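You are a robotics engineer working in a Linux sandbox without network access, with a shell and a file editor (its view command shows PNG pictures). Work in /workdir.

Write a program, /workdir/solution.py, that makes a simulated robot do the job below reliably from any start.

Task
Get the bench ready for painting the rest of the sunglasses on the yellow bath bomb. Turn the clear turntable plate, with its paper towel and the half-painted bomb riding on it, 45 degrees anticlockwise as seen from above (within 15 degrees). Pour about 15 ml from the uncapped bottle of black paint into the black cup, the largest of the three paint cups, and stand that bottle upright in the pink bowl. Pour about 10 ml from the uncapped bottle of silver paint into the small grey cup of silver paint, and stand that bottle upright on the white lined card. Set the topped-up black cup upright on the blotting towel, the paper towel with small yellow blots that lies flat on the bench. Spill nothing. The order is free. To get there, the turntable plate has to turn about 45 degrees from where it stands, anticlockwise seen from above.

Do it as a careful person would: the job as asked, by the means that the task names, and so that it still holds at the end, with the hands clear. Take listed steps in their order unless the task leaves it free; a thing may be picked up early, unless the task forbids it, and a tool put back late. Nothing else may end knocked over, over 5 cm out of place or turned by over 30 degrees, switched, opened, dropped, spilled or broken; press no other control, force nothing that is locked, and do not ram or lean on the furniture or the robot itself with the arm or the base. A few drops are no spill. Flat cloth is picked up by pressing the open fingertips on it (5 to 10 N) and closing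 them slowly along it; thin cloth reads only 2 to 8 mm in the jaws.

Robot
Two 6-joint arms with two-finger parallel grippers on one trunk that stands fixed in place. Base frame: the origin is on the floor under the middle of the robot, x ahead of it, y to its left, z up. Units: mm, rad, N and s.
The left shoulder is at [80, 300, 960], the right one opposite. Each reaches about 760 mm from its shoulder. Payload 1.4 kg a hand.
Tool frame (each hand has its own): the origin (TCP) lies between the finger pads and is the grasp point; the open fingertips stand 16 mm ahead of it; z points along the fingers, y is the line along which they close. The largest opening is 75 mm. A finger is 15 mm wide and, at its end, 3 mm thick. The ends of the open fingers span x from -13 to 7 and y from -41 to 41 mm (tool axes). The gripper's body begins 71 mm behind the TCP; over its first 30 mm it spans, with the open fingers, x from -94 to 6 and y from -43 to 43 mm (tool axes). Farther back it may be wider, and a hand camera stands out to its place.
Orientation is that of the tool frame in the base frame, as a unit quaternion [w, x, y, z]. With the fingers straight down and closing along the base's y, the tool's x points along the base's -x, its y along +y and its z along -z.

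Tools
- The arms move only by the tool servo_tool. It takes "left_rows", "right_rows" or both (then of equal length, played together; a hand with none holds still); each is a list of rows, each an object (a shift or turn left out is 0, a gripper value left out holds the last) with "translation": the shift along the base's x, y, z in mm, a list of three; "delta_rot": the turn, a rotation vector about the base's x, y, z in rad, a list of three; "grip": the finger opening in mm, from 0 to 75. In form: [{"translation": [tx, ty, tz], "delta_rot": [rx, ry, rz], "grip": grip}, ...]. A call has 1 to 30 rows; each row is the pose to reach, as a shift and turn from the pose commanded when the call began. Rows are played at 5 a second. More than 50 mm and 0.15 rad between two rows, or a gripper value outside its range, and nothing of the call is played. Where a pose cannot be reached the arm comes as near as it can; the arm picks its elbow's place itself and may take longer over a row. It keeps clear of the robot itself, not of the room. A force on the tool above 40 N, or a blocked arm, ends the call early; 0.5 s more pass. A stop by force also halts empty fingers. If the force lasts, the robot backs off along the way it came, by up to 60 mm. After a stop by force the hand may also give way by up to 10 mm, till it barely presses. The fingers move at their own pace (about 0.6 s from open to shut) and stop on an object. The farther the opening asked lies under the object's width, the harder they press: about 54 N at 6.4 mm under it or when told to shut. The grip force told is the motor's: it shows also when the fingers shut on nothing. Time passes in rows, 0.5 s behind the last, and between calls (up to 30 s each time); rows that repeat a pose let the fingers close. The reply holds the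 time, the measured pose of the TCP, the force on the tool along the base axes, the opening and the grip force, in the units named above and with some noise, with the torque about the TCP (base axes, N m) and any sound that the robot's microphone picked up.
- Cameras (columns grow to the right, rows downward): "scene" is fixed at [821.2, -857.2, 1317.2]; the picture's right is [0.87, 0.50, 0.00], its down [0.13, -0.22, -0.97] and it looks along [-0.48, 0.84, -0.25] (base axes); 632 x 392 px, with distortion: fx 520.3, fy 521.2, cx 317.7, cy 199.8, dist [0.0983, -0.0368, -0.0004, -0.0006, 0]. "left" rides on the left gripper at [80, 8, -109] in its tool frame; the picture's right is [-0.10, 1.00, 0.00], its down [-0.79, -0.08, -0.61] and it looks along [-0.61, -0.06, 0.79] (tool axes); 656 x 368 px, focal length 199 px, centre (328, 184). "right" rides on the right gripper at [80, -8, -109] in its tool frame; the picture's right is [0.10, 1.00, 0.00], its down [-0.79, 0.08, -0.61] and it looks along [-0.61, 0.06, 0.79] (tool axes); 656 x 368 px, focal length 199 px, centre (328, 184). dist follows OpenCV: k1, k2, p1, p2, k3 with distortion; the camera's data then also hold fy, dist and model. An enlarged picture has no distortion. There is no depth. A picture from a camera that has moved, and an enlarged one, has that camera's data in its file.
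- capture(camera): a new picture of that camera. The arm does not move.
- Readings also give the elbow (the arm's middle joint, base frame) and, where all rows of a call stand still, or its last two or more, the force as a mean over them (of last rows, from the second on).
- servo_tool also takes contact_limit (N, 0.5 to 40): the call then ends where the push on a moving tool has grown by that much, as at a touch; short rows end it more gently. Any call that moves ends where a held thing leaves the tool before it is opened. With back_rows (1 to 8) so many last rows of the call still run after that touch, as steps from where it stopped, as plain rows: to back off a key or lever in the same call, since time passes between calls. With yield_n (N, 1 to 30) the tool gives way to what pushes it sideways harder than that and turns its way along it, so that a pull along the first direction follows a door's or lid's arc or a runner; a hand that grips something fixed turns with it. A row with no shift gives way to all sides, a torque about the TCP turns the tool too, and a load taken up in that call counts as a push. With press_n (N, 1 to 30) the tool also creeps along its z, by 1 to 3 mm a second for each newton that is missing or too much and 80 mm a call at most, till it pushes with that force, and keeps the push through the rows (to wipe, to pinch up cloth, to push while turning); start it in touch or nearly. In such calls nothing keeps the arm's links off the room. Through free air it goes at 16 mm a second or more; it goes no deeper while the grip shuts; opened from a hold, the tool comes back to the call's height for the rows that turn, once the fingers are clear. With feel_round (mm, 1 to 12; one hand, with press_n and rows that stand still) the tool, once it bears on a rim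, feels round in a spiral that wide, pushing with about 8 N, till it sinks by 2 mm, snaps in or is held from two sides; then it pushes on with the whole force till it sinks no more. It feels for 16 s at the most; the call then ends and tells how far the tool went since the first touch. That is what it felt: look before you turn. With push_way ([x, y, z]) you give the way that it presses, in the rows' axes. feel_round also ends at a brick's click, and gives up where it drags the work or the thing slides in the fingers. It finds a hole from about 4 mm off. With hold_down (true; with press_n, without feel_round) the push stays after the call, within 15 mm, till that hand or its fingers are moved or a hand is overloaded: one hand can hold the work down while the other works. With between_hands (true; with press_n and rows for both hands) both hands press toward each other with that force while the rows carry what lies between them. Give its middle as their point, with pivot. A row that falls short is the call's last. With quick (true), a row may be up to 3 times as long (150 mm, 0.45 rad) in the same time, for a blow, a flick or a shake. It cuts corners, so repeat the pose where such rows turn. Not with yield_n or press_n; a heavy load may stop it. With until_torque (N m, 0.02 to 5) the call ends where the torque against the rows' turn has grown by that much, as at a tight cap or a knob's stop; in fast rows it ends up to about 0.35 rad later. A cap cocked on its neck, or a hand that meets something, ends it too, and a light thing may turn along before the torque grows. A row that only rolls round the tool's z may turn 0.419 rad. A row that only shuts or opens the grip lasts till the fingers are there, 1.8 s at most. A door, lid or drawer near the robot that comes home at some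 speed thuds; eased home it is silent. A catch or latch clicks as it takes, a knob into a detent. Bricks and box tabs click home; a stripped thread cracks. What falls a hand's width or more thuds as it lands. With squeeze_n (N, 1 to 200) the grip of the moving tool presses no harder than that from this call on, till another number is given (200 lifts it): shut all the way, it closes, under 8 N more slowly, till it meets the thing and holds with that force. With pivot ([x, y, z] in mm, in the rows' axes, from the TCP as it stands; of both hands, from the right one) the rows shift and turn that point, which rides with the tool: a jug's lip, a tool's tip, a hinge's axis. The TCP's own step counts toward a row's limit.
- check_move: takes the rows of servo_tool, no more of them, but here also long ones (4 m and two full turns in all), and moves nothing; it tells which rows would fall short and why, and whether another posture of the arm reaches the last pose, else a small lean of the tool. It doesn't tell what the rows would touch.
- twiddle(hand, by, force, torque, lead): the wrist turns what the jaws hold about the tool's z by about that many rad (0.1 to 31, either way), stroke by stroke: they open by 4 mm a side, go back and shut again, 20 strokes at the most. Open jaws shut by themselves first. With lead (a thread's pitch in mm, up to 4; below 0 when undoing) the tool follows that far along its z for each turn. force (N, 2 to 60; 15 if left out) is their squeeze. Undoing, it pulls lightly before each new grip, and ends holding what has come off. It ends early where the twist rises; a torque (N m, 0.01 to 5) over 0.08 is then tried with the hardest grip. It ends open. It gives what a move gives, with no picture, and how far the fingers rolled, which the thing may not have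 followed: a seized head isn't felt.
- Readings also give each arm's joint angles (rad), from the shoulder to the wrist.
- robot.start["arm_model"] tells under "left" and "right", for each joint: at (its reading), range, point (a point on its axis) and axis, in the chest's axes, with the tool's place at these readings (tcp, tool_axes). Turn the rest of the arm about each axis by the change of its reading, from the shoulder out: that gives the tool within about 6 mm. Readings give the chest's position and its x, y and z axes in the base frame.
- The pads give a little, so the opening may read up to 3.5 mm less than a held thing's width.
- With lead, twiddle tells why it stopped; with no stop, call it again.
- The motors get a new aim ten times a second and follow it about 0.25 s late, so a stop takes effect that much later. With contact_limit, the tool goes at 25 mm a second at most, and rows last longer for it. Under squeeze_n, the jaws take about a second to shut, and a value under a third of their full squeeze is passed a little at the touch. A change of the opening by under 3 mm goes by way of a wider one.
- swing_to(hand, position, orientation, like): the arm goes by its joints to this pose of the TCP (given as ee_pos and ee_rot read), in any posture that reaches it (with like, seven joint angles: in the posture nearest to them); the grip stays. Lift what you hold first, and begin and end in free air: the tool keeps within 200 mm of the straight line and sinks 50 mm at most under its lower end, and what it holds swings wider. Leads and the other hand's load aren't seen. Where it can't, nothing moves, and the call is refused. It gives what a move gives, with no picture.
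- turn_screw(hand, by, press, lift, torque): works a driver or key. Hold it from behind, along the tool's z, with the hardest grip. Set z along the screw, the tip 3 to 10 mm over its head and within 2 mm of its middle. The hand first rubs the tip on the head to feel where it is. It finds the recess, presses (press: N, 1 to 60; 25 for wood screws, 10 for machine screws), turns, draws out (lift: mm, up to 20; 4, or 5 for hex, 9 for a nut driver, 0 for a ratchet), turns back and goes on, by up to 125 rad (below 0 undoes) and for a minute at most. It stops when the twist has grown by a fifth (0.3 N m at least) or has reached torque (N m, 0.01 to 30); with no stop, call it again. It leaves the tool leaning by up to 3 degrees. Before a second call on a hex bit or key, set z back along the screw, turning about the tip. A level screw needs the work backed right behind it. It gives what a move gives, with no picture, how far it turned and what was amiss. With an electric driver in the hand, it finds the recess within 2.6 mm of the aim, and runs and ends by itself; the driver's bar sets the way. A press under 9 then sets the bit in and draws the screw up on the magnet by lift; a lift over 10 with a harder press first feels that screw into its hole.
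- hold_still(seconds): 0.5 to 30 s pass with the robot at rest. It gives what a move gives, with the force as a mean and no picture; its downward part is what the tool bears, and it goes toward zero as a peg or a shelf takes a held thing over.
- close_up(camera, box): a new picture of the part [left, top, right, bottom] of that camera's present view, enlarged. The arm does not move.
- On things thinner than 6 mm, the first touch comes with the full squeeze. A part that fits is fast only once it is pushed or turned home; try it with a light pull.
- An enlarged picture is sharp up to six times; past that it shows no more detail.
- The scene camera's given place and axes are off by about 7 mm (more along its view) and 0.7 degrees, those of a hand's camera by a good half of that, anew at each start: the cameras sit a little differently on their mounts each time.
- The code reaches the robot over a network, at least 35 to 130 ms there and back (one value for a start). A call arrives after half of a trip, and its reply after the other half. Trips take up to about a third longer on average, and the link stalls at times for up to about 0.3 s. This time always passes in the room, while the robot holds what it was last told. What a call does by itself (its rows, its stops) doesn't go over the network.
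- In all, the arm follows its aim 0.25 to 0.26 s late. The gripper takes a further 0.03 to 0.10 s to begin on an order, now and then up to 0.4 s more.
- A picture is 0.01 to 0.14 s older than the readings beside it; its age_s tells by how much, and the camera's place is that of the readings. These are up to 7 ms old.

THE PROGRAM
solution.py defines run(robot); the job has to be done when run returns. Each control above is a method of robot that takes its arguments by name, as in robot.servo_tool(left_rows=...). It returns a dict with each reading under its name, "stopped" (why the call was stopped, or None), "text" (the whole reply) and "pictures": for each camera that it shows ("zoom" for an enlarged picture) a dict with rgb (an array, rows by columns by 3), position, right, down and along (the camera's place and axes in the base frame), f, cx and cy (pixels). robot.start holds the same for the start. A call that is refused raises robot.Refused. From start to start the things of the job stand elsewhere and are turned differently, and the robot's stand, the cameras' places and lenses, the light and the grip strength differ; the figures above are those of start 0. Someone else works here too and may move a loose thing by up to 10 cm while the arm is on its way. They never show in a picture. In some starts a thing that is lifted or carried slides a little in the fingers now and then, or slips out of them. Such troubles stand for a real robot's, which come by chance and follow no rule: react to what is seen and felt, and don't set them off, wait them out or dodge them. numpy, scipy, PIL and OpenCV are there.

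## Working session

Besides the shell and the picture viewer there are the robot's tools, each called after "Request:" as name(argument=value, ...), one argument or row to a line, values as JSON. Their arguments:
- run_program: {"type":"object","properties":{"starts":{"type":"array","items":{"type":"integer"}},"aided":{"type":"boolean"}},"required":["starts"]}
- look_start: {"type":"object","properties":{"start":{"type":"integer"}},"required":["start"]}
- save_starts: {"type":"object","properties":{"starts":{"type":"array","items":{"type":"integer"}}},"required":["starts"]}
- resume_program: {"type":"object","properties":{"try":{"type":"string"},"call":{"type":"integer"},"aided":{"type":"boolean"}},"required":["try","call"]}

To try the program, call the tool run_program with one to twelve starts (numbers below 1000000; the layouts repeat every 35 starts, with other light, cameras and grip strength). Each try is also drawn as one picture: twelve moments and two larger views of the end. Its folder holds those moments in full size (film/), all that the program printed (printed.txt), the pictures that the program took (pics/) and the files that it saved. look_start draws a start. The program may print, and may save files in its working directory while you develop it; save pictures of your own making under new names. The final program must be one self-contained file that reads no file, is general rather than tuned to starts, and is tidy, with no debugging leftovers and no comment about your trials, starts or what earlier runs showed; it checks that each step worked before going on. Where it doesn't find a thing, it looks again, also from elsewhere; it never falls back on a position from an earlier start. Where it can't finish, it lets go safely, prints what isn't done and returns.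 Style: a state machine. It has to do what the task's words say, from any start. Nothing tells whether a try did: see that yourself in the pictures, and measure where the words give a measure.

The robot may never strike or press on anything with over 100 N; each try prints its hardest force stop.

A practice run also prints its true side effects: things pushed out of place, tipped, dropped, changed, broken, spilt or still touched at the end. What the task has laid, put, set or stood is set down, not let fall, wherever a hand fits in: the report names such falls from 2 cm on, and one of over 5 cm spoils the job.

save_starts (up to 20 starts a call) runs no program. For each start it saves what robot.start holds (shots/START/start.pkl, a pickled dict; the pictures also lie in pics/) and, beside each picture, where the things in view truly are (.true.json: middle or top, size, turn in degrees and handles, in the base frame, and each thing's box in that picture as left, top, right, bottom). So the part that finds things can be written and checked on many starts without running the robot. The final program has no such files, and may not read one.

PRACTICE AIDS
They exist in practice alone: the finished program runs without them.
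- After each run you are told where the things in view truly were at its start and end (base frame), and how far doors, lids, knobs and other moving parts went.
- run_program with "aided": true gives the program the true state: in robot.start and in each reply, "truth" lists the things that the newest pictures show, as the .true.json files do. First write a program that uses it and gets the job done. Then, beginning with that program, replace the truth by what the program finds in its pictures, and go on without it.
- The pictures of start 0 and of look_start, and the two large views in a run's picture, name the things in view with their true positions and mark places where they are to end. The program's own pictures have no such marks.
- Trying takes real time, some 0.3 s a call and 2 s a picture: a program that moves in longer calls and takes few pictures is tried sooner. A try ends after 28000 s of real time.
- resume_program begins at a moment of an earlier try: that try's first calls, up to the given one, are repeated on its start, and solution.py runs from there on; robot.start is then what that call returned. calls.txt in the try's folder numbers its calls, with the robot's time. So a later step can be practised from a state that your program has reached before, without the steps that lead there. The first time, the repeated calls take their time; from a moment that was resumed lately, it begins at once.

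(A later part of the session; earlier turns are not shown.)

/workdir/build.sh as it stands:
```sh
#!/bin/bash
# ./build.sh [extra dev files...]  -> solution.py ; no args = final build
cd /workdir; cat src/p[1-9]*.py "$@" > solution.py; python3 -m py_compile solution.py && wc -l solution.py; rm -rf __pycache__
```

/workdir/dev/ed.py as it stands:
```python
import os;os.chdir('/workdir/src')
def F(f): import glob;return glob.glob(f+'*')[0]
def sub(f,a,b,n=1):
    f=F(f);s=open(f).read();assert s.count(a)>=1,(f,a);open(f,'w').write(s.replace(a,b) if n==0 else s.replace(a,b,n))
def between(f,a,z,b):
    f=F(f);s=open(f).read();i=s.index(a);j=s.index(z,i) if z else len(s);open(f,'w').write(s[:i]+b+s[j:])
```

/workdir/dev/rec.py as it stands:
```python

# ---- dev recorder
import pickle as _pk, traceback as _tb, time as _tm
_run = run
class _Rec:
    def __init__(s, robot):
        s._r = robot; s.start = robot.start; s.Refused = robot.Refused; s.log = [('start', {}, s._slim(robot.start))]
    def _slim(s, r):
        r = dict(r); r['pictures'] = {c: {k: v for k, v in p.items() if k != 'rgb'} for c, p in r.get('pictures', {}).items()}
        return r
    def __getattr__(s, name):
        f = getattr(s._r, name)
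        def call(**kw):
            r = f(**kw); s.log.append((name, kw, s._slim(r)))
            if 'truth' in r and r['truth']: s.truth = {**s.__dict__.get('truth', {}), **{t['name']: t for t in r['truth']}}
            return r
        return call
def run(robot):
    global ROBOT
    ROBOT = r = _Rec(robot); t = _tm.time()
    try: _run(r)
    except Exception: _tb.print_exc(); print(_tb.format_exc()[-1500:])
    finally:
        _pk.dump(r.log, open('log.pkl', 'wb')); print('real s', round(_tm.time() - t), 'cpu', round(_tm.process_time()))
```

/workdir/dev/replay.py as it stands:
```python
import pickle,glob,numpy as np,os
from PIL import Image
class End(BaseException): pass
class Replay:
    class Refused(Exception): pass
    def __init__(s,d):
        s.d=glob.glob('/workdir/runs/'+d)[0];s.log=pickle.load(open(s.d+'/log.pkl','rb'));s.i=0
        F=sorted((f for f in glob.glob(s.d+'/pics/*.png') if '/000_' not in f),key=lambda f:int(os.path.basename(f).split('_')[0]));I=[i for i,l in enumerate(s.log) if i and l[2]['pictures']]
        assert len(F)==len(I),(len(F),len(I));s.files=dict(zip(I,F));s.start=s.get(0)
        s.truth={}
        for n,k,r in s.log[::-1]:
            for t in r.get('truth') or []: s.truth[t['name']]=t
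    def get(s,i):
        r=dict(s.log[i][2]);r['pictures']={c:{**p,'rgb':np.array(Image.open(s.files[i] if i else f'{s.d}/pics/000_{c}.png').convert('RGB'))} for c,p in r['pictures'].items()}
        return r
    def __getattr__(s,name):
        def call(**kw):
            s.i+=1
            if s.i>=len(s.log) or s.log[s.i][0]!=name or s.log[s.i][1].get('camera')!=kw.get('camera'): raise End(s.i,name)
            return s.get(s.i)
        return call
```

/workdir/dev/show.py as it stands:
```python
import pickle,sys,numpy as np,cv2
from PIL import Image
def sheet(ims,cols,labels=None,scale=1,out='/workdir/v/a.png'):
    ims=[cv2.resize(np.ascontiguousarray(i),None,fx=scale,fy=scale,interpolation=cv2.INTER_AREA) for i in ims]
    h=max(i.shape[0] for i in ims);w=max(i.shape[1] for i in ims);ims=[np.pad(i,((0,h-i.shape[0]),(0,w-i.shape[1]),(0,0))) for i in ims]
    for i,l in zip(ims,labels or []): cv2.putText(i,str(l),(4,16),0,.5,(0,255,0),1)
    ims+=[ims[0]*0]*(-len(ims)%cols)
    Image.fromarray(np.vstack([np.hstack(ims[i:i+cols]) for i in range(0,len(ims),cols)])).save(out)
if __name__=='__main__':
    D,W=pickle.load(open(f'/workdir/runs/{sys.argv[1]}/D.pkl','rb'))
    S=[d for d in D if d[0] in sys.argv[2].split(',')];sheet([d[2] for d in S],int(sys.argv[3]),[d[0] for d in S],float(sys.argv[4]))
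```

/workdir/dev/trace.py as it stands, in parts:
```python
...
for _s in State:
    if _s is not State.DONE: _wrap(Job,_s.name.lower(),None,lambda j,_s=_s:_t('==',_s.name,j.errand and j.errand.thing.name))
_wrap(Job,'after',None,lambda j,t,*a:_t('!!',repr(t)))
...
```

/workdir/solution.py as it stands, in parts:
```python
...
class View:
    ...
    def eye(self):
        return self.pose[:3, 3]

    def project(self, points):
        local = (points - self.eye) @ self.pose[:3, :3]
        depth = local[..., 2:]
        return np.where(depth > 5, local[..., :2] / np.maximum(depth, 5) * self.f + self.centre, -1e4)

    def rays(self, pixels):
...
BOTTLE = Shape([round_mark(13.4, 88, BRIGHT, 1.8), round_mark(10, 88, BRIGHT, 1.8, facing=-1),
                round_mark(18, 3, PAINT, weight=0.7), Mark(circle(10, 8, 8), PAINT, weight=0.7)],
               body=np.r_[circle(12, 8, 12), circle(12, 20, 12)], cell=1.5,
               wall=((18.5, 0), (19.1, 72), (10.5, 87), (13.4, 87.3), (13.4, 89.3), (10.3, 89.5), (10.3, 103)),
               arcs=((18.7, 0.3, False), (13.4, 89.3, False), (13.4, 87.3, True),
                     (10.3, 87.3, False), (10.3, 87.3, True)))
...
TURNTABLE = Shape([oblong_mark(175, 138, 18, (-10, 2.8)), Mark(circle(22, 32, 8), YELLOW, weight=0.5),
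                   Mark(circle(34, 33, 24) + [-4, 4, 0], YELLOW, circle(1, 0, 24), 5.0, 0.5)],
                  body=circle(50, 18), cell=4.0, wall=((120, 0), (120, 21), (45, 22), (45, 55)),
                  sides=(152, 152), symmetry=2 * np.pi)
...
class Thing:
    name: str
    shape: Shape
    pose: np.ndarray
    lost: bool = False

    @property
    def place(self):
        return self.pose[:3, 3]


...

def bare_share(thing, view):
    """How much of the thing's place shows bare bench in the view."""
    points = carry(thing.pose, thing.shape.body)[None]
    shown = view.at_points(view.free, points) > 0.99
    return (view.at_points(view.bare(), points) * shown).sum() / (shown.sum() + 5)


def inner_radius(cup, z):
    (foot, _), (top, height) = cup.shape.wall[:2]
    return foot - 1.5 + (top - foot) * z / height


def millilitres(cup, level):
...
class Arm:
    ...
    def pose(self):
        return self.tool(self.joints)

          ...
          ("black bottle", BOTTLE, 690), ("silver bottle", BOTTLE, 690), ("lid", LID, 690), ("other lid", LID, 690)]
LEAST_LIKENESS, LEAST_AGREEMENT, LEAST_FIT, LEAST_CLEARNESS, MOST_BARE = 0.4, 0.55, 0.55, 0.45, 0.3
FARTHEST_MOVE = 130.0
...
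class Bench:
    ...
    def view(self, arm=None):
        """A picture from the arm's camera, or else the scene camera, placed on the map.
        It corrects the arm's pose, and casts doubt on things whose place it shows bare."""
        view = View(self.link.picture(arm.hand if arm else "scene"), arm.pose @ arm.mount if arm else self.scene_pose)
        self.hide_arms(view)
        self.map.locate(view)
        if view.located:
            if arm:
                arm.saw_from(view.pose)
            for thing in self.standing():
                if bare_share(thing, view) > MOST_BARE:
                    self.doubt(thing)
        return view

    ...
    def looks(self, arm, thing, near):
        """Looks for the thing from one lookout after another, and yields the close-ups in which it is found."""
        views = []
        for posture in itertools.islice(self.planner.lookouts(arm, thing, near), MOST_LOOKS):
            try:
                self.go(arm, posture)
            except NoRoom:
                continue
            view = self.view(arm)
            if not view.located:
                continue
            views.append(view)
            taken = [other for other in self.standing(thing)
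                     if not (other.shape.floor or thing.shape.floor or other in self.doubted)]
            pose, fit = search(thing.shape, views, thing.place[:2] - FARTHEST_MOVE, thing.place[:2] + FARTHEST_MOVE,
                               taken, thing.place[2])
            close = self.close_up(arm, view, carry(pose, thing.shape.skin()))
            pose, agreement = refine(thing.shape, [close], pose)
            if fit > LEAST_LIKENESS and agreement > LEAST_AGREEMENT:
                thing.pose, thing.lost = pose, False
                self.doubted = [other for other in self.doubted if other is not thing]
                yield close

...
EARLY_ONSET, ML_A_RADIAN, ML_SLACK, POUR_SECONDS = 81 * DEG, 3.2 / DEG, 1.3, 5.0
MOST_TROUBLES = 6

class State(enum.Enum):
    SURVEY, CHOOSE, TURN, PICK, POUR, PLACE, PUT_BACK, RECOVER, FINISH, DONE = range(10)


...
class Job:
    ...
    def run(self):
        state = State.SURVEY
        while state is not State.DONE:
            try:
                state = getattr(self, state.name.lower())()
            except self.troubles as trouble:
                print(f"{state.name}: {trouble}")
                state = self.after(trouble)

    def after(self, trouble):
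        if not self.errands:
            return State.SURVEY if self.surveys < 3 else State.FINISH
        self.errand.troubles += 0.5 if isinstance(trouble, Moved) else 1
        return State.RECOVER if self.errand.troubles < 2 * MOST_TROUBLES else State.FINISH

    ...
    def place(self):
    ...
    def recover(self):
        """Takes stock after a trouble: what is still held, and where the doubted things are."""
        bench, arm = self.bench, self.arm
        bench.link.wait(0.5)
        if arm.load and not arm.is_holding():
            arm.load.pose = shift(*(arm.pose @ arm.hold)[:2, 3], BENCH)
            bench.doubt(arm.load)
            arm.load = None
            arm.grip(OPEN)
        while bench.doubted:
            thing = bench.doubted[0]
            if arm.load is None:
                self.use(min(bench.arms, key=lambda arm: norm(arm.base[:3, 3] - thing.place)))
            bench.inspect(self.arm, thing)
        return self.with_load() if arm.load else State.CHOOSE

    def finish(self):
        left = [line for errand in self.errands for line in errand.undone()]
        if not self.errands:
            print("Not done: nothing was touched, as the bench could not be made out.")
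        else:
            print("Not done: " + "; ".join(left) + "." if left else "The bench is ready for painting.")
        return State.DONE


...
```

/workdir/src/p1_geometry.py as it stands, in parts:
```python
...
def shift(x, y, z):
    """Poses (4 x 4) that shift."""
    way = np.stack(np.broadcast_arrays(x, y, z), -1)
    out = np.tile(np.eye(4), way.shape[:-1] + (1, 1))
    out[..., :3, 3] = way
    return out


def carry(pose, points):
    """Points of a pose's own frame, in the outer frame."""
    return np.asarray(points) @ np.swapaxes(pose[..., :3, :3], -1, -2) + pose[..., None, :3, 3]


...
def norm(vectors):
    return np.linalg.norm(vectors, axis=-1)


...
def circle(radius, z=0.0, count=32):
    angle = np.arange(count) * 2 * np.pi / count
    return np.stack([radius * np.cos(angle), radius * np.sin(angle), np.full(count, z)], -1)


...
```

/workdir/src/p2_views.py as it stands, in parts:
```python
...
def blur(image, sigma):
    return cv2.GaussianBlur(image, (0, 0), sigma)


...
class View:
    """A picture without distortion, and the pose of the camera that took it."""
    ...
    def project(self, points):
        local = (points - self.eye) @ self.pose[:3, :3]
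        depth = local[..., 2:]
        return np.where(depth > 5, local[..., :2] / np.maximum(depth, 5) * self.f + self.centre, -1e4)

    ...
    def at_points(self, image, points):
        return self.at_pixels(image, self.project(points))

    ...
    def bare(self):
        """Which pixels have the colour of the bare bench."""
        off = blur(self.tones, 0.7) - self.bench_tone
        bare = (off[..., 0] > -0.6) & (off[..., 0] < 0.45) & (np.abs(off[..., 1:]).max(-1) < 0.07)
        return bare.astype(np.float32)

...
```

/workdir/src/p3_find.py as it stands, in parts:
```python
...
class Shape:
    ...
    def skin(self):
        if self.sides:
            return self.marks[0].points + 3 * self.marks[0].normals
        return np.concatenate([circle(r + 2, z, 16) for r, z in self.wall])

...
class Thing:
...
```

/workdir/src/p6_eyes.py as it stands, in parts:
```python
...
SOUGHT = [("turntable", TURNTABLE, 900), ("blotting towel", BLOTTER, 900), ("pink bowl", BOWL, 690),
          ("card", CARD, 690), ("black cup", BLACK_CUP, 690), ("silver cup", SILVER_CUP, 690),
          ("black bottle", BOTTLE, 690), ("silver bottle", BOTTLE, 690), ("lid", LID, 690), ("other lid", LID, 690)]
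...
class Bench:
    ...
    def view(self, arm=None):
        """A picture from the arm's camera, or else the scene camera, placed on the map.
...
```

```bash
cd /workdir && ls runs/008_start0/pics | sed -n '300,$p' | (cd runs/008_start0/pics; xargs rm)
python3 - <<'E'
s=open('dev/rec.py').read()
s=s.replace("        def call(**kw):\n","        def call(**kw):\n            if len(s.log) > 650 or _tm.time() - _T0 > 1500: raise RuntimeError('watchdog')\n").replace("_run = run\n","_run = run; _T0 = _tm.time()\n")
open('dev/rec.py','w').write(s)
E
cat > dev/ld.py <<'E'
import sys,time,pickle,glob,os
sys.path[:0]=['/workdir/dev']
exec(''.join(open(f).read() for f in sorted(glob.glob('/workdir/src/p[1-9]*.py'))))
from show import sheet
from PIL import Image
from replay import Replay
np.set_printoptions(precision=1,suppress=True,linewidth=200)
SH={n:s for n,s,_ in SOUGHT}
def load(run,want=lambda d:True):
    R=Replay(run);D=pickle.load(open(R.d+'/D.pkl','rb'))[0]
    for d in D:
        if not want(d): continue
        p=list(R.get(d['call'])['pictures'].values())[0];v=View(p,d['pose'])
        for k in d:
            if k!='free': setattr(v,k,d[k])
        v.free=np.unpackbits(d['free'])[:v.free.size].reshape(v.free.shape).astype('f4');v.W={n:Thing(n,SH[n],p) for n,p in d['things'].items()};v.run=run
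        yield v
E
cat > dev/b1.py <<'E'
exec(open('/workdir/dev/ld.py').read())
ims=[]
for run,calls in (('008_start10',(34,35,45,53)),('008_start1',(34,36))):
  for v in load(run,lambda d:d['call'] in calls):
    im=v.rgb.copy();b=v.bare()>0;im[b]=im[b]*[.8,1,.8]
    for t in v.W.values():
        for q in v.project(carry(t.pose,t.shape.body)): cv2.circle(im,tuple(np.round(q).astype(int)),0,(255,0,0),-1)
    ims.append(im);print(v.bench_tone.round(2).tolist())
sheet(ims,2,scale=1.2)
E
OMP_NUM_THREADS=1 python3 dev/b1.py
```

```text
[5.119999885559082, 0.14000000059604645, 0.10000000149011612]
[5.179999828338623, -0.0, 0.019999999552965164]
[5.239999771118164, -0.009999999776482582, 0.009999999776482582]
[5.199999809265137, 0.10999999940395355, 0.09000000357627869]
[5.059999942779541, 0.11999999731779099, 0.07999999821186066]
[5.079999923706055, 0.12999999523162842, 0.09000000357627869]
```

View /workdir/v/a.png

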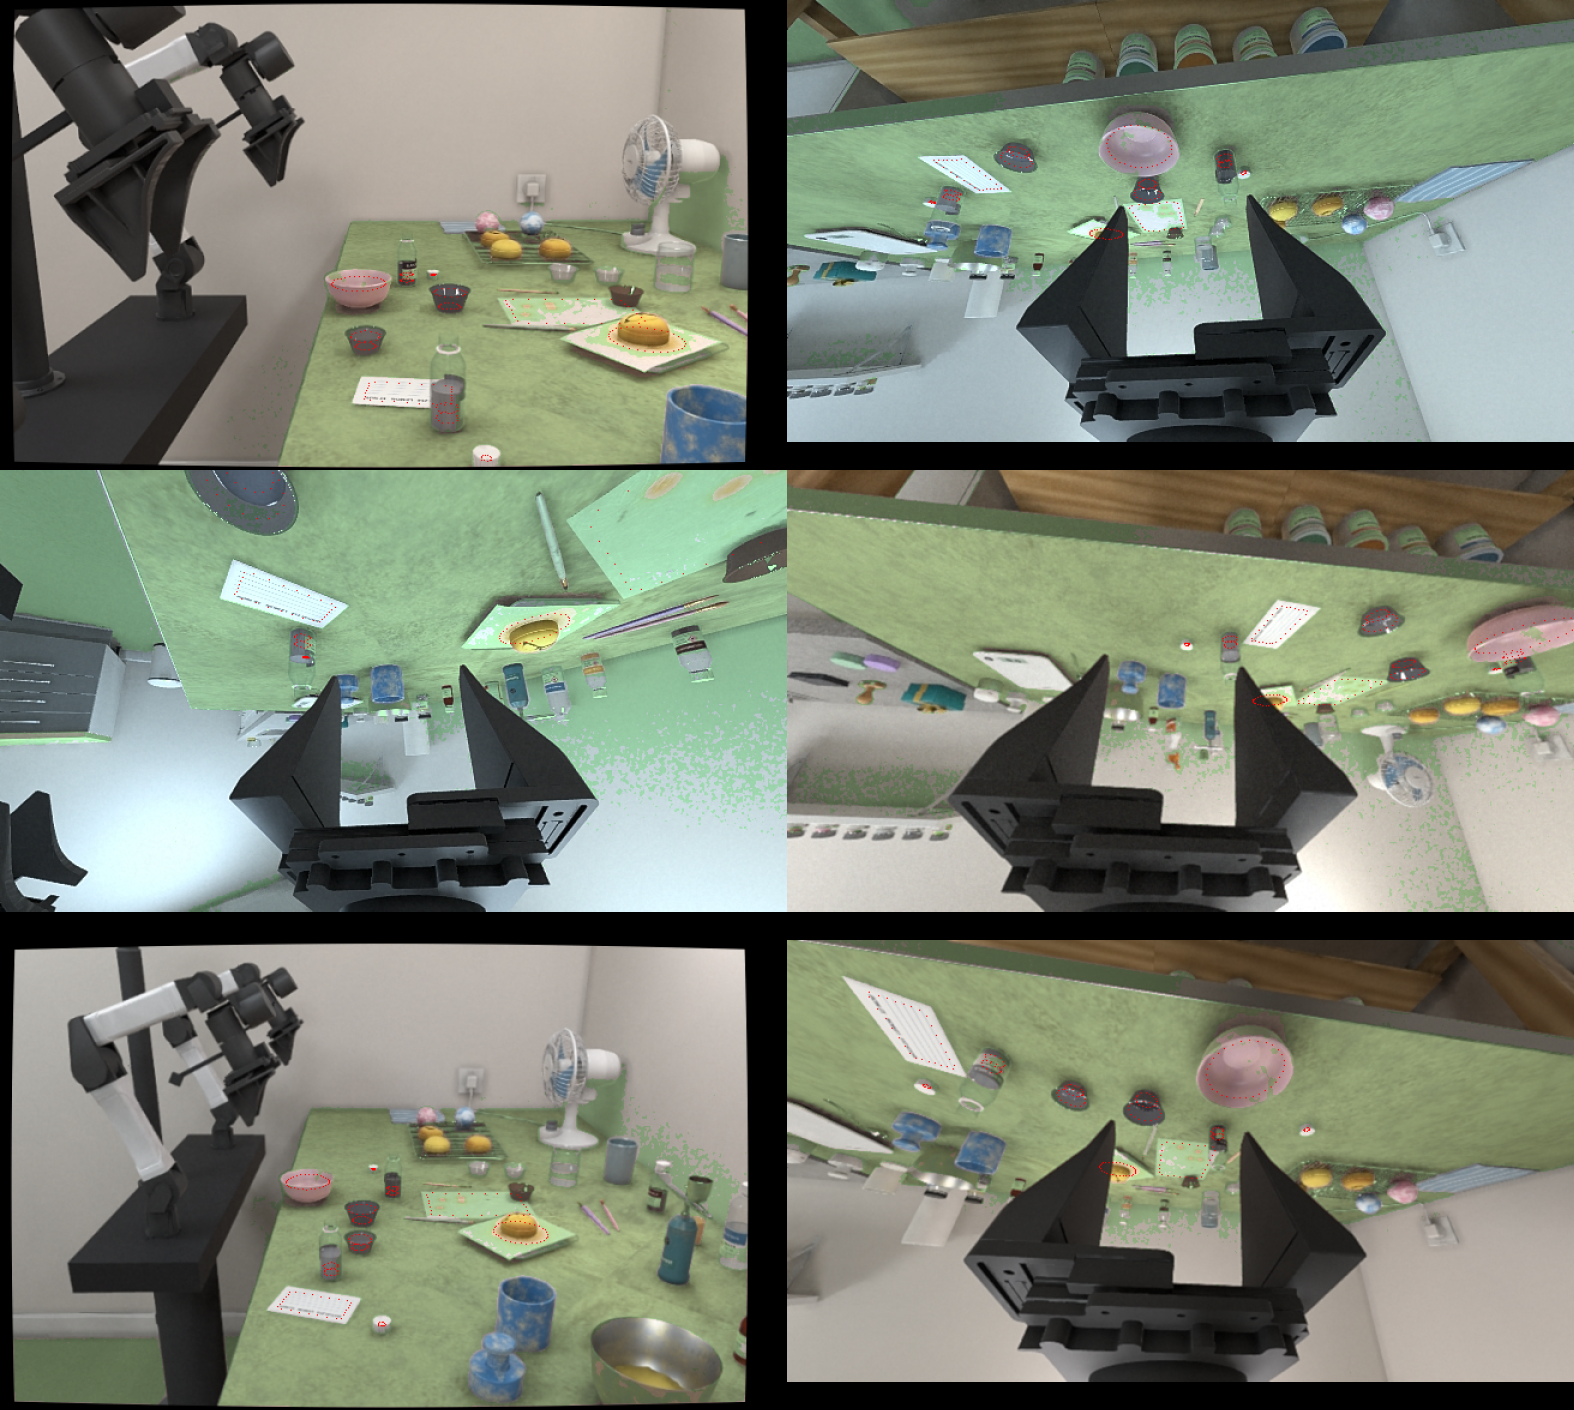

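```bash
cd /workdir && cat > dev/b2.py <<'E'
exec(open('/workdir/dev/ld.py').read())
def share(thing,view,tb,tc):
    ring=carry(thing.pose,circle(norm(thing.shape.skin()[:,:2]).max()+12,0,48))[None]
    around=view.at_points(view.T,ring)[view.at_points(view.B,ring)>.99]
    if len(around)<8: return -1,0
    pts=carry(thing.pose,thing.shape.body)[None];shown=view.at_points(view.free,pts)>.99
    if shown.sum()<8: return -1,0
    off=np.abs(view.at_points(view.T,pts)-np.median(around,0))
    return ((off<[tb,tc,tc]).all(-1)&shown).sum()/(shown.sum()+5),view.f*thing.shape.radius/norm(view.eye-thing.place)
rng=np.random.default_rng(0);out={}
P=[(.15,.04),(.2,.04),(.15,.05),(.2,.03)]
for run in sys.argv[1:]:
  seen=[]
  for v in load(run,lambda d:d['tag']=='view' and d['located']):
    if any(norm(v.eye-e)<8 for e in seen): continue
    seen.append(v.eye);v.T=blur(v.tones,.7);v.B=v.bare()*v.free
    for n,t in v.W.items():
        if n in v.held: continue
        for p in P:
            s,_=share(t,v,*p)
            if s>=0: out.setdefault((n,p,0),[]).append(s)
        a=rng.uniform(0,6.3);u=Thing('',t.shape,shift(50*np.cos(a),50*np.sin(a),0)@t.pose)
        for p in P:
            s,_=share(u,v,*p)
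            if s>=0: out.setdefault((n,p,1),[]).append(s)
np.set_printoptions(precision=2)
for n in SH:
    print('%15s'%n,len(out[n,P[0],0]),*['| %s %s'%(np.percentile(out[n,p,0],[90,100]),np.percentile(out[n,p,1],[10,30,50])) for p in P])
E
OMP_NUM_THREADS=1 python3 dev/b2.py 008_start1 008_start10; grep -h -B3 -A1 "was not found\|NoRoom" runs/008_start1*/trace.txt | head -20; grep -h -B2 INSPECTED runs/008_start1*/trace.txt | awk '/search/{s=$NF}/refine/{r=$NF}/INSPECTED/{k=$4" "$5; if(!(k in a)||s<a[k])a[k]=s; if(!(k in b)||r<b[k])b[k]=r}END{for(k in a)print k,a[k],b[k]}' | sort | head -30; grep -c refine runs/008_start1*/trace.txt; grep -c INSPECTED runs/008_start1*/trace.txt; grep -c "view .* False" runs/008_start1*/trace.txt
```

```text
      turntable 26 | [0.   0.14] [0.   0.   0.03] | [0.   0.14] [0.   0.   0.08] | [0.  0.3] [0.   0.01 0.05] | [0.   0.14] [0.   0.   0.01]
 blotting towel 24 | [0. 0.] [0.15 0.18 0.23] | [0.   0.03] [0.16 0.19 0.24] | [0.   0.03] [0.18 0.21 0.24] | [0. 0.] [0.15 0.16 0.21]
      pink bowl 9 | [0. 0.] [0.02 0.15 0.32] | [0. 0.] [0.02 0.18 0.35] | [0. 0.] [0.02 0.15 0.32] | [0. 0.] [0.02 0.17 0.35]
           card 16 | [0. 0.] [0.16 0.33 0.48] | [0. 0.] [0.18 0.33 0.52] | [0. 0.] [0.18 0.33 0.52] | [0. 0.] [0.13 0.33 0.52]
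      black cup 16 | [0. 0.] [0.23 0.43 0.53] | [0. 0.] [0.26 0.46 0.54] | [0. 0.] [0.23 0.45 0.55] | [0. 0.] [0.26 0.46 0.54]
     silver cup 14 | [0. 0.] [0.62 0.65 0.68] | [0. 0.] [0.66 0.68 0.73] | [0. 0.] [0.62 0.65 0.68] | [0. 0.] [0.64 0.68 0.73]
   black bottle 14 | [0.14 0.21] [0.1  0.46 0.62] | [0.16 0.24] [0.1  0.47 0.69] | [0.21 0.21] [0.1  0.51 0.66] | [0.13 0.17] [0.09 0.41 0.66]
  silver bottle 16 | [0.02 0.11] [0.23 0.43 0.55] | [0.03 0.16] [0.28 0.43 0.6 ] | [0.09 0.17] [0.25 0.46 0.55] | [0.03 0.07] [0.17 0.43 0.59]
            lid 12 | [0. 0.] [0.6  0.71 0.71] | [0. 0.] [0.6  0.71 0.71] | [0. 0.] [0.6  0.71 0.71] | [0. 0.] [0.6  0.71 0.71]
      other lid 16 | [0. 0.] [0.49 0.71 0.71] | [0. 0.] [0.53 0.71 0.71] | [0.   0.06] [0.62 0.71 0.71] | [0. 0.] [0.49 0.71 0.71]
black bottle 0.55 0.62
blotting towel 0.55 0.86
card [ 0.88 1.00
lid [ 0.88 0.96
other lid 0.80 0.96
silver bottle 0.52 0.71
turntable [823.5 0.61 0.68
turntable [823.6 0.60 0.61
turntable [823.7 0.60 0.61
turntable [823.8 0.62 0.61
turntable [823.9 0.60 0.64
turntable [824. 0.56 0.64
runs/008_start1/trace.txt:101
runs/008_start10/trace.txt:180
runs/008_start1/trace.txt:91
runs/008_start10/trace.txt:170
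runs/008_start1/trace.txt:0
runs/008_start10/trace.txt:0
```

```bash
cd /workdir && python3 - <<'E'
exec(open('/workdir/dev/ed.py').read())
between('p3','def bare_share','def inner_radius','''def bare_share(thing, view):
    """How much of the thing's place looks like the bare bench around it."""
    ring = carry(thing.pose, circle(norm(thing.shape.skin()[:, :2]).max() + 12, 0, 48))[None]
    body = carry(thing.pose, thing.shape.body)[None]
    tones = blur(view.tones, 0.7)
    around = view.at_points(tones, ring)[view.at_points(view.bare() * view.free, ring) > 0.99]
    shown = view.at_points(tones, body)[view.at_points(view.free, body) > 0.99]
    bench = np.median(around, 0) if len(around) > 3 else view.bench_tone
    return (np.abs(shown - bench) < [0.18, 0.04, 0.04]).all(-1).sum() / (len(shown) + 5)


''')
sub('p3','''    lost: bool = False
''','''    lost: bool = False
    false_alarms: int = 0
''')
sub('p3','''        return self.pose[:3, 3]
''','''        return self.pose[:3, 3]

    @property
    def most_bare(self):
        """The share of it that may pass for bare bench. A bottle's label often does."""
        return (0.32 if self.shape in (BOTTLE, TURNTABLE) else 0.15) + 0.15 * self.false_alarms
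''')
sub('p6','LEAST_LIKENESS, LEAST_AGREEMENT, LEAST_FIT, LEAST_CLEARNESS, MOST_BARE = 0.4, 0.55, 0.55, 0.45, 0.3','LEAST_LIKENESS, LEAST_AGREEMENT, LEAST_FIT, LEAST_CLEARNESS = 0.35, 0.42, 0.5, 0.45')
sub('p6','> MOST_BARE','> thing.most_bare')
sub('p6','''                thing.pose, thing.lost = pose, False
                self.doubted = [other for other in self.doubted if other is not thing]
''','''                if thing in self.doubted:
                    self.doubted.remove(thing)
                    thing.false_alarms += norm(pose[:2, 3] - thing.place[:2]) < 4
                thing.pose, thing.lost = pose, False
''')
sub('p7','MOST_TROUBLES = 6','MOST_TROUBLES, MOST_STEPS = 6, 80')
sub('p7','PLACE, PUT_BACK, RECOVER, FINISH, DONE','PLACE, PUT_BACK, RECOVER, FINISH')
sub('p7','range(10)','range(9)')
between('p7','        state = State.SURVEY','    def after','''        state = State.SURVEY
        for _ in range(MOST_STEPS):
            if state is State.FINISH:
                break
            try:
                state = getattr(self, state.name.lower())()
            except self.troubles as trouble:
                print(f"{state.name}: {trouble}")
                state = self.after(trouble)
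        self.finish()

''')
sub('p7','''        while bench.doubted:
            thing = bench.doubted[0]
''','''        for thing in list(bench.doubted):
''')
sub('p7','''        return State.DONE
''','')
E
sed -i 's/    if _s is not State.DONE: _wrap/    _wrap/' dev/trace.py; ./build.sh dev/trace.py dev/rec.py; grep -n "while " solution.py
```

```text
1770 solution.py
844:    """Postures from the pose up toward a height, and by a share of that toward the shoulder, while in reach."""
987:        while np.isfinite(cost).any():
```

Request:
run_program(
  starts=[0,1,10],
  aided=true,
)

```text
start 0: the program ran to its end; ended at 366 s after 264 calls; force stops 0; side effects: black bottle tipped; picture: runs/009_start0/film.png
truly, at the start (base frame, mm): turntable plate middle [772.0, -29.0, 916.0], turned to 0.0 degrees (shut 0.0, open 360.0); black paint bottle middle [505.0, 194.0, 951.0], turned 179.0 degrees; black paint cup middle [445.0, 93.0, 918.0], turned 84.0 degrees; pink weighing bowl middle [381.0, 242.0, 926.0], turned -107.0 degrees; silver paint bottle middle [493.0, -187.0, 951.0], turned -129.0 degrees; silver paint cup middle [490.0, -26.0, 914.0], turned -169.0 degrees; batch card middle [371.0, -124.0, 901.0], turned 177.0 degrees; blotting paper towel middle [719.0, 149.0, 900.0], its own corners [[605.0, 225.0, 900.0], [605.0, 75.0, 900.0], [833.0, 74.0, 900.0], [833.0, 224.0, 900.0]], 100% lying open; lid middle [500.0, 360.0, 907.0], turned -90.0 degrees; lid middle [500.0, -320.0, 907.0], turned -90.0 degrees; stirring stick middle [670.0, 265.0, 901.0], turned -12.0 degrees; blue mould plunger middle [640.0, -445.0, 932.0], turned -90.0 degrees; unpainted bath bomb middle [670.0, 485.0, 935.0], turned -145.0 degrees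; mint green paintbrush middle [637.0, 55.0, 904.0], turned -12.0 degrees
truly, at the end (base frame, mm): turntable plate middle [773.0, -29.0, 916.0], turned to 54.1 degrees (shut 0.0, open 360.0); black paint bottle middle [510.0, 202.0, 919.0], turned -112.0 degrees; black paint cup middle [446.0, 94.0, 918.0], turned 83.0 degrees; pink weighing bowl middle [381.0, 242.0, 926.0], turned -107.0 degrees; silver paint bottle middle [363.0, -122.0, 954.0], turned -119.0 degrees; silver paint cup middle [490.0, -25.0, 914.0], turned -170.0 degrees; batch card middle [373.0, -123.0, 901.0], turned 177.0 degrees; blotting paper towel middle [719.0, 149.0, 900.0], its own corners [[605.0, 225.0, 900.0], [605.0, 75.0, 900.0], [833.0, 74.0, 900.0], [833.0, 224.0, 900.0]], 100% lying open; lid middle [500.0, -320.0, 907.0], turned -90.0 degrees; lid middle [500.0, 360.0, 907.0], turned -90.0 degrees
truly, parts that move: turntable plate turns from 0 (shut) to 360 (open) degrees: 0 at the start, -0.2 to 54.1 on the way, 54.1 at the end; kitchen scale tare button slides from 0 (shut) to 2 (open) mm: -0 at the start, -0 to -0 on the way, -0 at the end
dose silver cup 0.0 0.0
dose silver cup 3.1 83.9
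dose silver cup 21.4 84.3
PICK: the black bottle does not show where it was
dose black cup 0.0 0.0
POUR: the lid does not show where it was
dose black cup 11.0 0.0
POUR: there is no room to pour into the black cup
POUR: there is no room to pour into the black cup
POUR: there is no room to pour into the black cup
POUR: there is no room to pour into the black cup
POUR: there is no room to pour into the black cup
PUT_BACK: the black bottle was not found standing
Not done: the black cup has had 11 of 15 ml; the black bottle does not stand on the pink bowl; the black cup does not stand on the blotting towel.
clock 365.2 pics 115
real s 1130 cpu 74

start 1: the program ran to its end; ended at 412 s after 296 calls; force stops 0; side effects: brush was pushed out of place; bomb was pushed out of place; picture: runs/009_start1/film.png
truly, at the start (base frame, mm): turntable plate middle [772.0, -429.0, 916.0], turned to 0.0 degrees (shut 0.0, open 360.0); black paint bottle middle [540.0, -204.0, 951.0], turned -141.0 degrees; black paint cup middle [472.0, -347.0, 918.0], turned 11.0 degrees; pink weighing bowl middle [354.0, -220.0, 926.0], turned 108.0 degrees; silver paint bottle middle [420.0, -564.0, 951.0], turned -135.0 degrees; silver paint cup middle [468.0, -467.0, 914.0], turned -44.0 degrees; batch card middle [399.0, -655.0, 901.0], turned 162.0 degrees; blotting paper towel middle [719.0, -251.0, 900.0], its own corners [[605.0, -175.0, 900.0], [605.0, -325.0, 900.0], [833.0, -326.0, 900.0], [833.0, -176.0, 900.0]], 100% lying open; round bath bomb middle [665.0, 315.0, 947.0], turned -90.0 degrees; finished bath bomb middle [665.0, 195.0, 935.0], turned -148.0 degrees; lid middle [500.0, -720.0, 907.0], turned -90.0 degrees; lid middle [500.0, -40.0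, 907.0], turned -90.0 degrees; blue cleaning cloth middle [651.0, 491.0, 903.0], its own corners [[564.0, 578.0, 903.0], [564.0, 413.0, 904.0], [728.0, 410.0, 908.0], [729.0, 573.0, 903.0]], 100% lying open; mint green paintbrush middle [637.0, -345.0, 904.0], turned -12.0 degrees; unpainted bath bomb middle [670.0, 85.0, 935.0], turned -145.0 degrees
truly, at the end (base frame, mm): turntable plate middle [774.0, -428.0, 916.0], turned to 63.2 degrees (shut 0.0, open 360.0); black paint bottle middle [518.0, -205.0, 951.0], turned -137.0 degrees; black paint cup middle [473.0, -347.0, 918.0], turned 11.0 degrees; pink weighing bowl middle [354.0, -220.0, 926.0], turned 108.0 degrees; silver paint bottle middle [398.0, -651.0, 954.0], turned -136.0 degrees; silver paint cup middle [468.0, -467.0, 914.0], turned -45.0 degrees; batch card middle [399.0, -655.0, 901.0], turned 162.0 degrees; blotting paper towel middle [719.0, -251.0, 900.0], its own corners [[605.0, -175.0, 900.0], [605.0, -325.0, 900.0], [833.0, -326.0, 901.0], [833.0, -176.0, 900.0]], 100% lying open; lid middle [500.0, -40.0, 907.0], turned -90.0 degrees; mint green paintbrush middle [635.0, -348.0, 904.0], turned -11.0 degrees; round bath bomb middle [665.0, 315.0, 947.0], turned -90.0 degrees
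truly, parts that move: turntable plate turns from 0 (shut) to 360 (open) degrees: 0 at the start, 0 to 69.4 on the way, 63.2 at the end; airbrush power button slides from 0 (shut) to 2 (open) mm: -0 at the start, -0 to -0 on the way, -0 at the end
TURN: the plate has turned by 38 degrees
dose silver cup 0.0 0.0
dose silver cup 2.1 83.7
dose silver cup 10.5 85.9
PICK: the black bottle does not show before the fingers
POUR: a move was stopped: stopped in row 9 (right hand): the held thing left the tool; the commanded pose is now the measured one
dose black cup 0.0 0.0
POUR: there is no room to pour into the black cup
POUR: there is no room to pour into the black cup
POUR: there is no room to pour into the black cup
POUR: there is no room to pour into the black cup
POUR: there is no room to pour into the black cup
Not done: the black cup has had 0 of 15 ml; the black bottle does not stand on the pink bowl; the black cup does not stand on the blotting towel.
clock 410.7 pics 123
real s 1286 cpu 82

start 10: the program ran to its end; ended at 466 s after 337 calls; force stops 0; side effects: black bottle tipped; picture: runs/009_start10/film.png
truly, at the start (base frame, mm): turntable plate middle [822.0, 21.0, 916.0], turned to 0.0 degrees (shut 0.0, open 360.0); black paint bottle middle [495.0, 366.0, 951.0], turned 47.0 degrees; black paint cup middle [563.0, 209.0, 918.0], turned 8.0 degrees; pink weighing bowl middle [407.0, 233.0, 926.0], turned -151.0 degrees; silver paint bottle middle [520.0, -190.0, 951.0], turned 111.0 degrees; silver paint cup middle [425.0, 25.0, 914.0], turned 101.0 degrees; batch card middle [481.0, -114.0, 901.0], turned 174.0 degrees; blotting paper towel middle [769.0, 199.0, 900.0], its own corners [[655.0, 275.0, 900.0], [655.0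, 125.0, 900.0], [883.0, 124.0, 900.0], [883.0, 274.0, 900.0]], 100% lying open; lid middle [550.0, -270.0, 907.0], turned -90.0 degrees; lid middle [550.0, 410.0, 907.0], turned -90.0 degrees; blue mould plunger middle [690.0, -395.0, 932.0], turned -90.0 degrees; stirring stick middle [720.0, 315.0, 901.0], turned -12.0 degrees; blue mould sleeve middle [750.0, -290.0, 937.0], turned -90.0 degrees
truly, at the end (base frame, mm): turntable plate middle [828.0, 21.0, 916.0], turned to 70.2 degrees (shut 0.0, open 360.0); black paint bottle middle [522.0, 366.0, 919.0], turned 95.0 degrees; black paint cup middle [565.0, 210.0, 918.0], turned 9.0 degrees; pink weighing bowl middle [407.0, 233.0, 926.0], turned -151.0 degrees; silver paint bottle middle [478.0, -115.0, 954.0], turned 171.0 degrees; silver paint cup middle [425.0, 25.0, 914.0], turned 101.0 degrees; batch card middle [481.0, -114.0, 901.0], turned 174.0 degrees; blotting paper towel middle [769.0, 199.0, 900.0], its own corners [[655.0, 275.0, 900.0], [655.0, 125.0, 900.0], [883.0, 124.0, 900.0], [883.0, 274.0, 900.0]], 100% lying open; lid middle [550.0, -270.0, 907.0], turned -90.0 degrees; lid middle [550.0, 410.0, 907.0], turned -90.0 degrees
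truly, parts that move: turntable plate turns from 0 (shut) to 360 (open) degrees: 0 at the start, 0 to 70.2 on the way, 70.2 at the end; kitchen scale tare button slides from 0 (shut) to 2 (open) mm: -0 at the start, -0 to -0 on the way, -0 at the end; airbrush power button slides from 0 (shut) to 2 (open) mm: -0 at the start, -0 to -0 on the way, -0 at the end
TURN: the plate has turned by 67 degrees
TURN: the plate has turned too far
PICK: the blotting towel does not show where it was
dose silver cup 0.0 0.0
dose silver cup 3.9 83.1
POUR: the black bottle does not show where it was
dose silver cup 3.8 0.0
dose silver cup 6.3 83.7
dose silver cup 9.6 84.8
dose black cup 0.0 0.0
POUR: the turntable does not show where it was
dose black cup -0.4 0.0
POUR: there is no room to pour into the black cup
POUR: there is no room to pour into the black cup
POUR: there is no room to pour into the black cup
POUR: there is no room to pour into the black cup
POUR: there is no room to pour into the black cup
POUR: there is no room to pour into the black cup
PUT_BACK: the black bottle was not found standing
CHOOSE: the silver bottle does not show where it was
TURN: there is no room to push the plate
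CHOOSE: the turntable does not show where it was
TURN: the plate has turned too far
TURN: the plate has turned too far
TURN: the plate has turned too far
Not done: the plate has turned by 67 degrees; the black cup has had -0 of 15 ml; the black bottle does not stand on the pink bowl; the black cup does not stand on the blotting towel.
clock 464.3 pics 155
real s 1372 cpu 95
```

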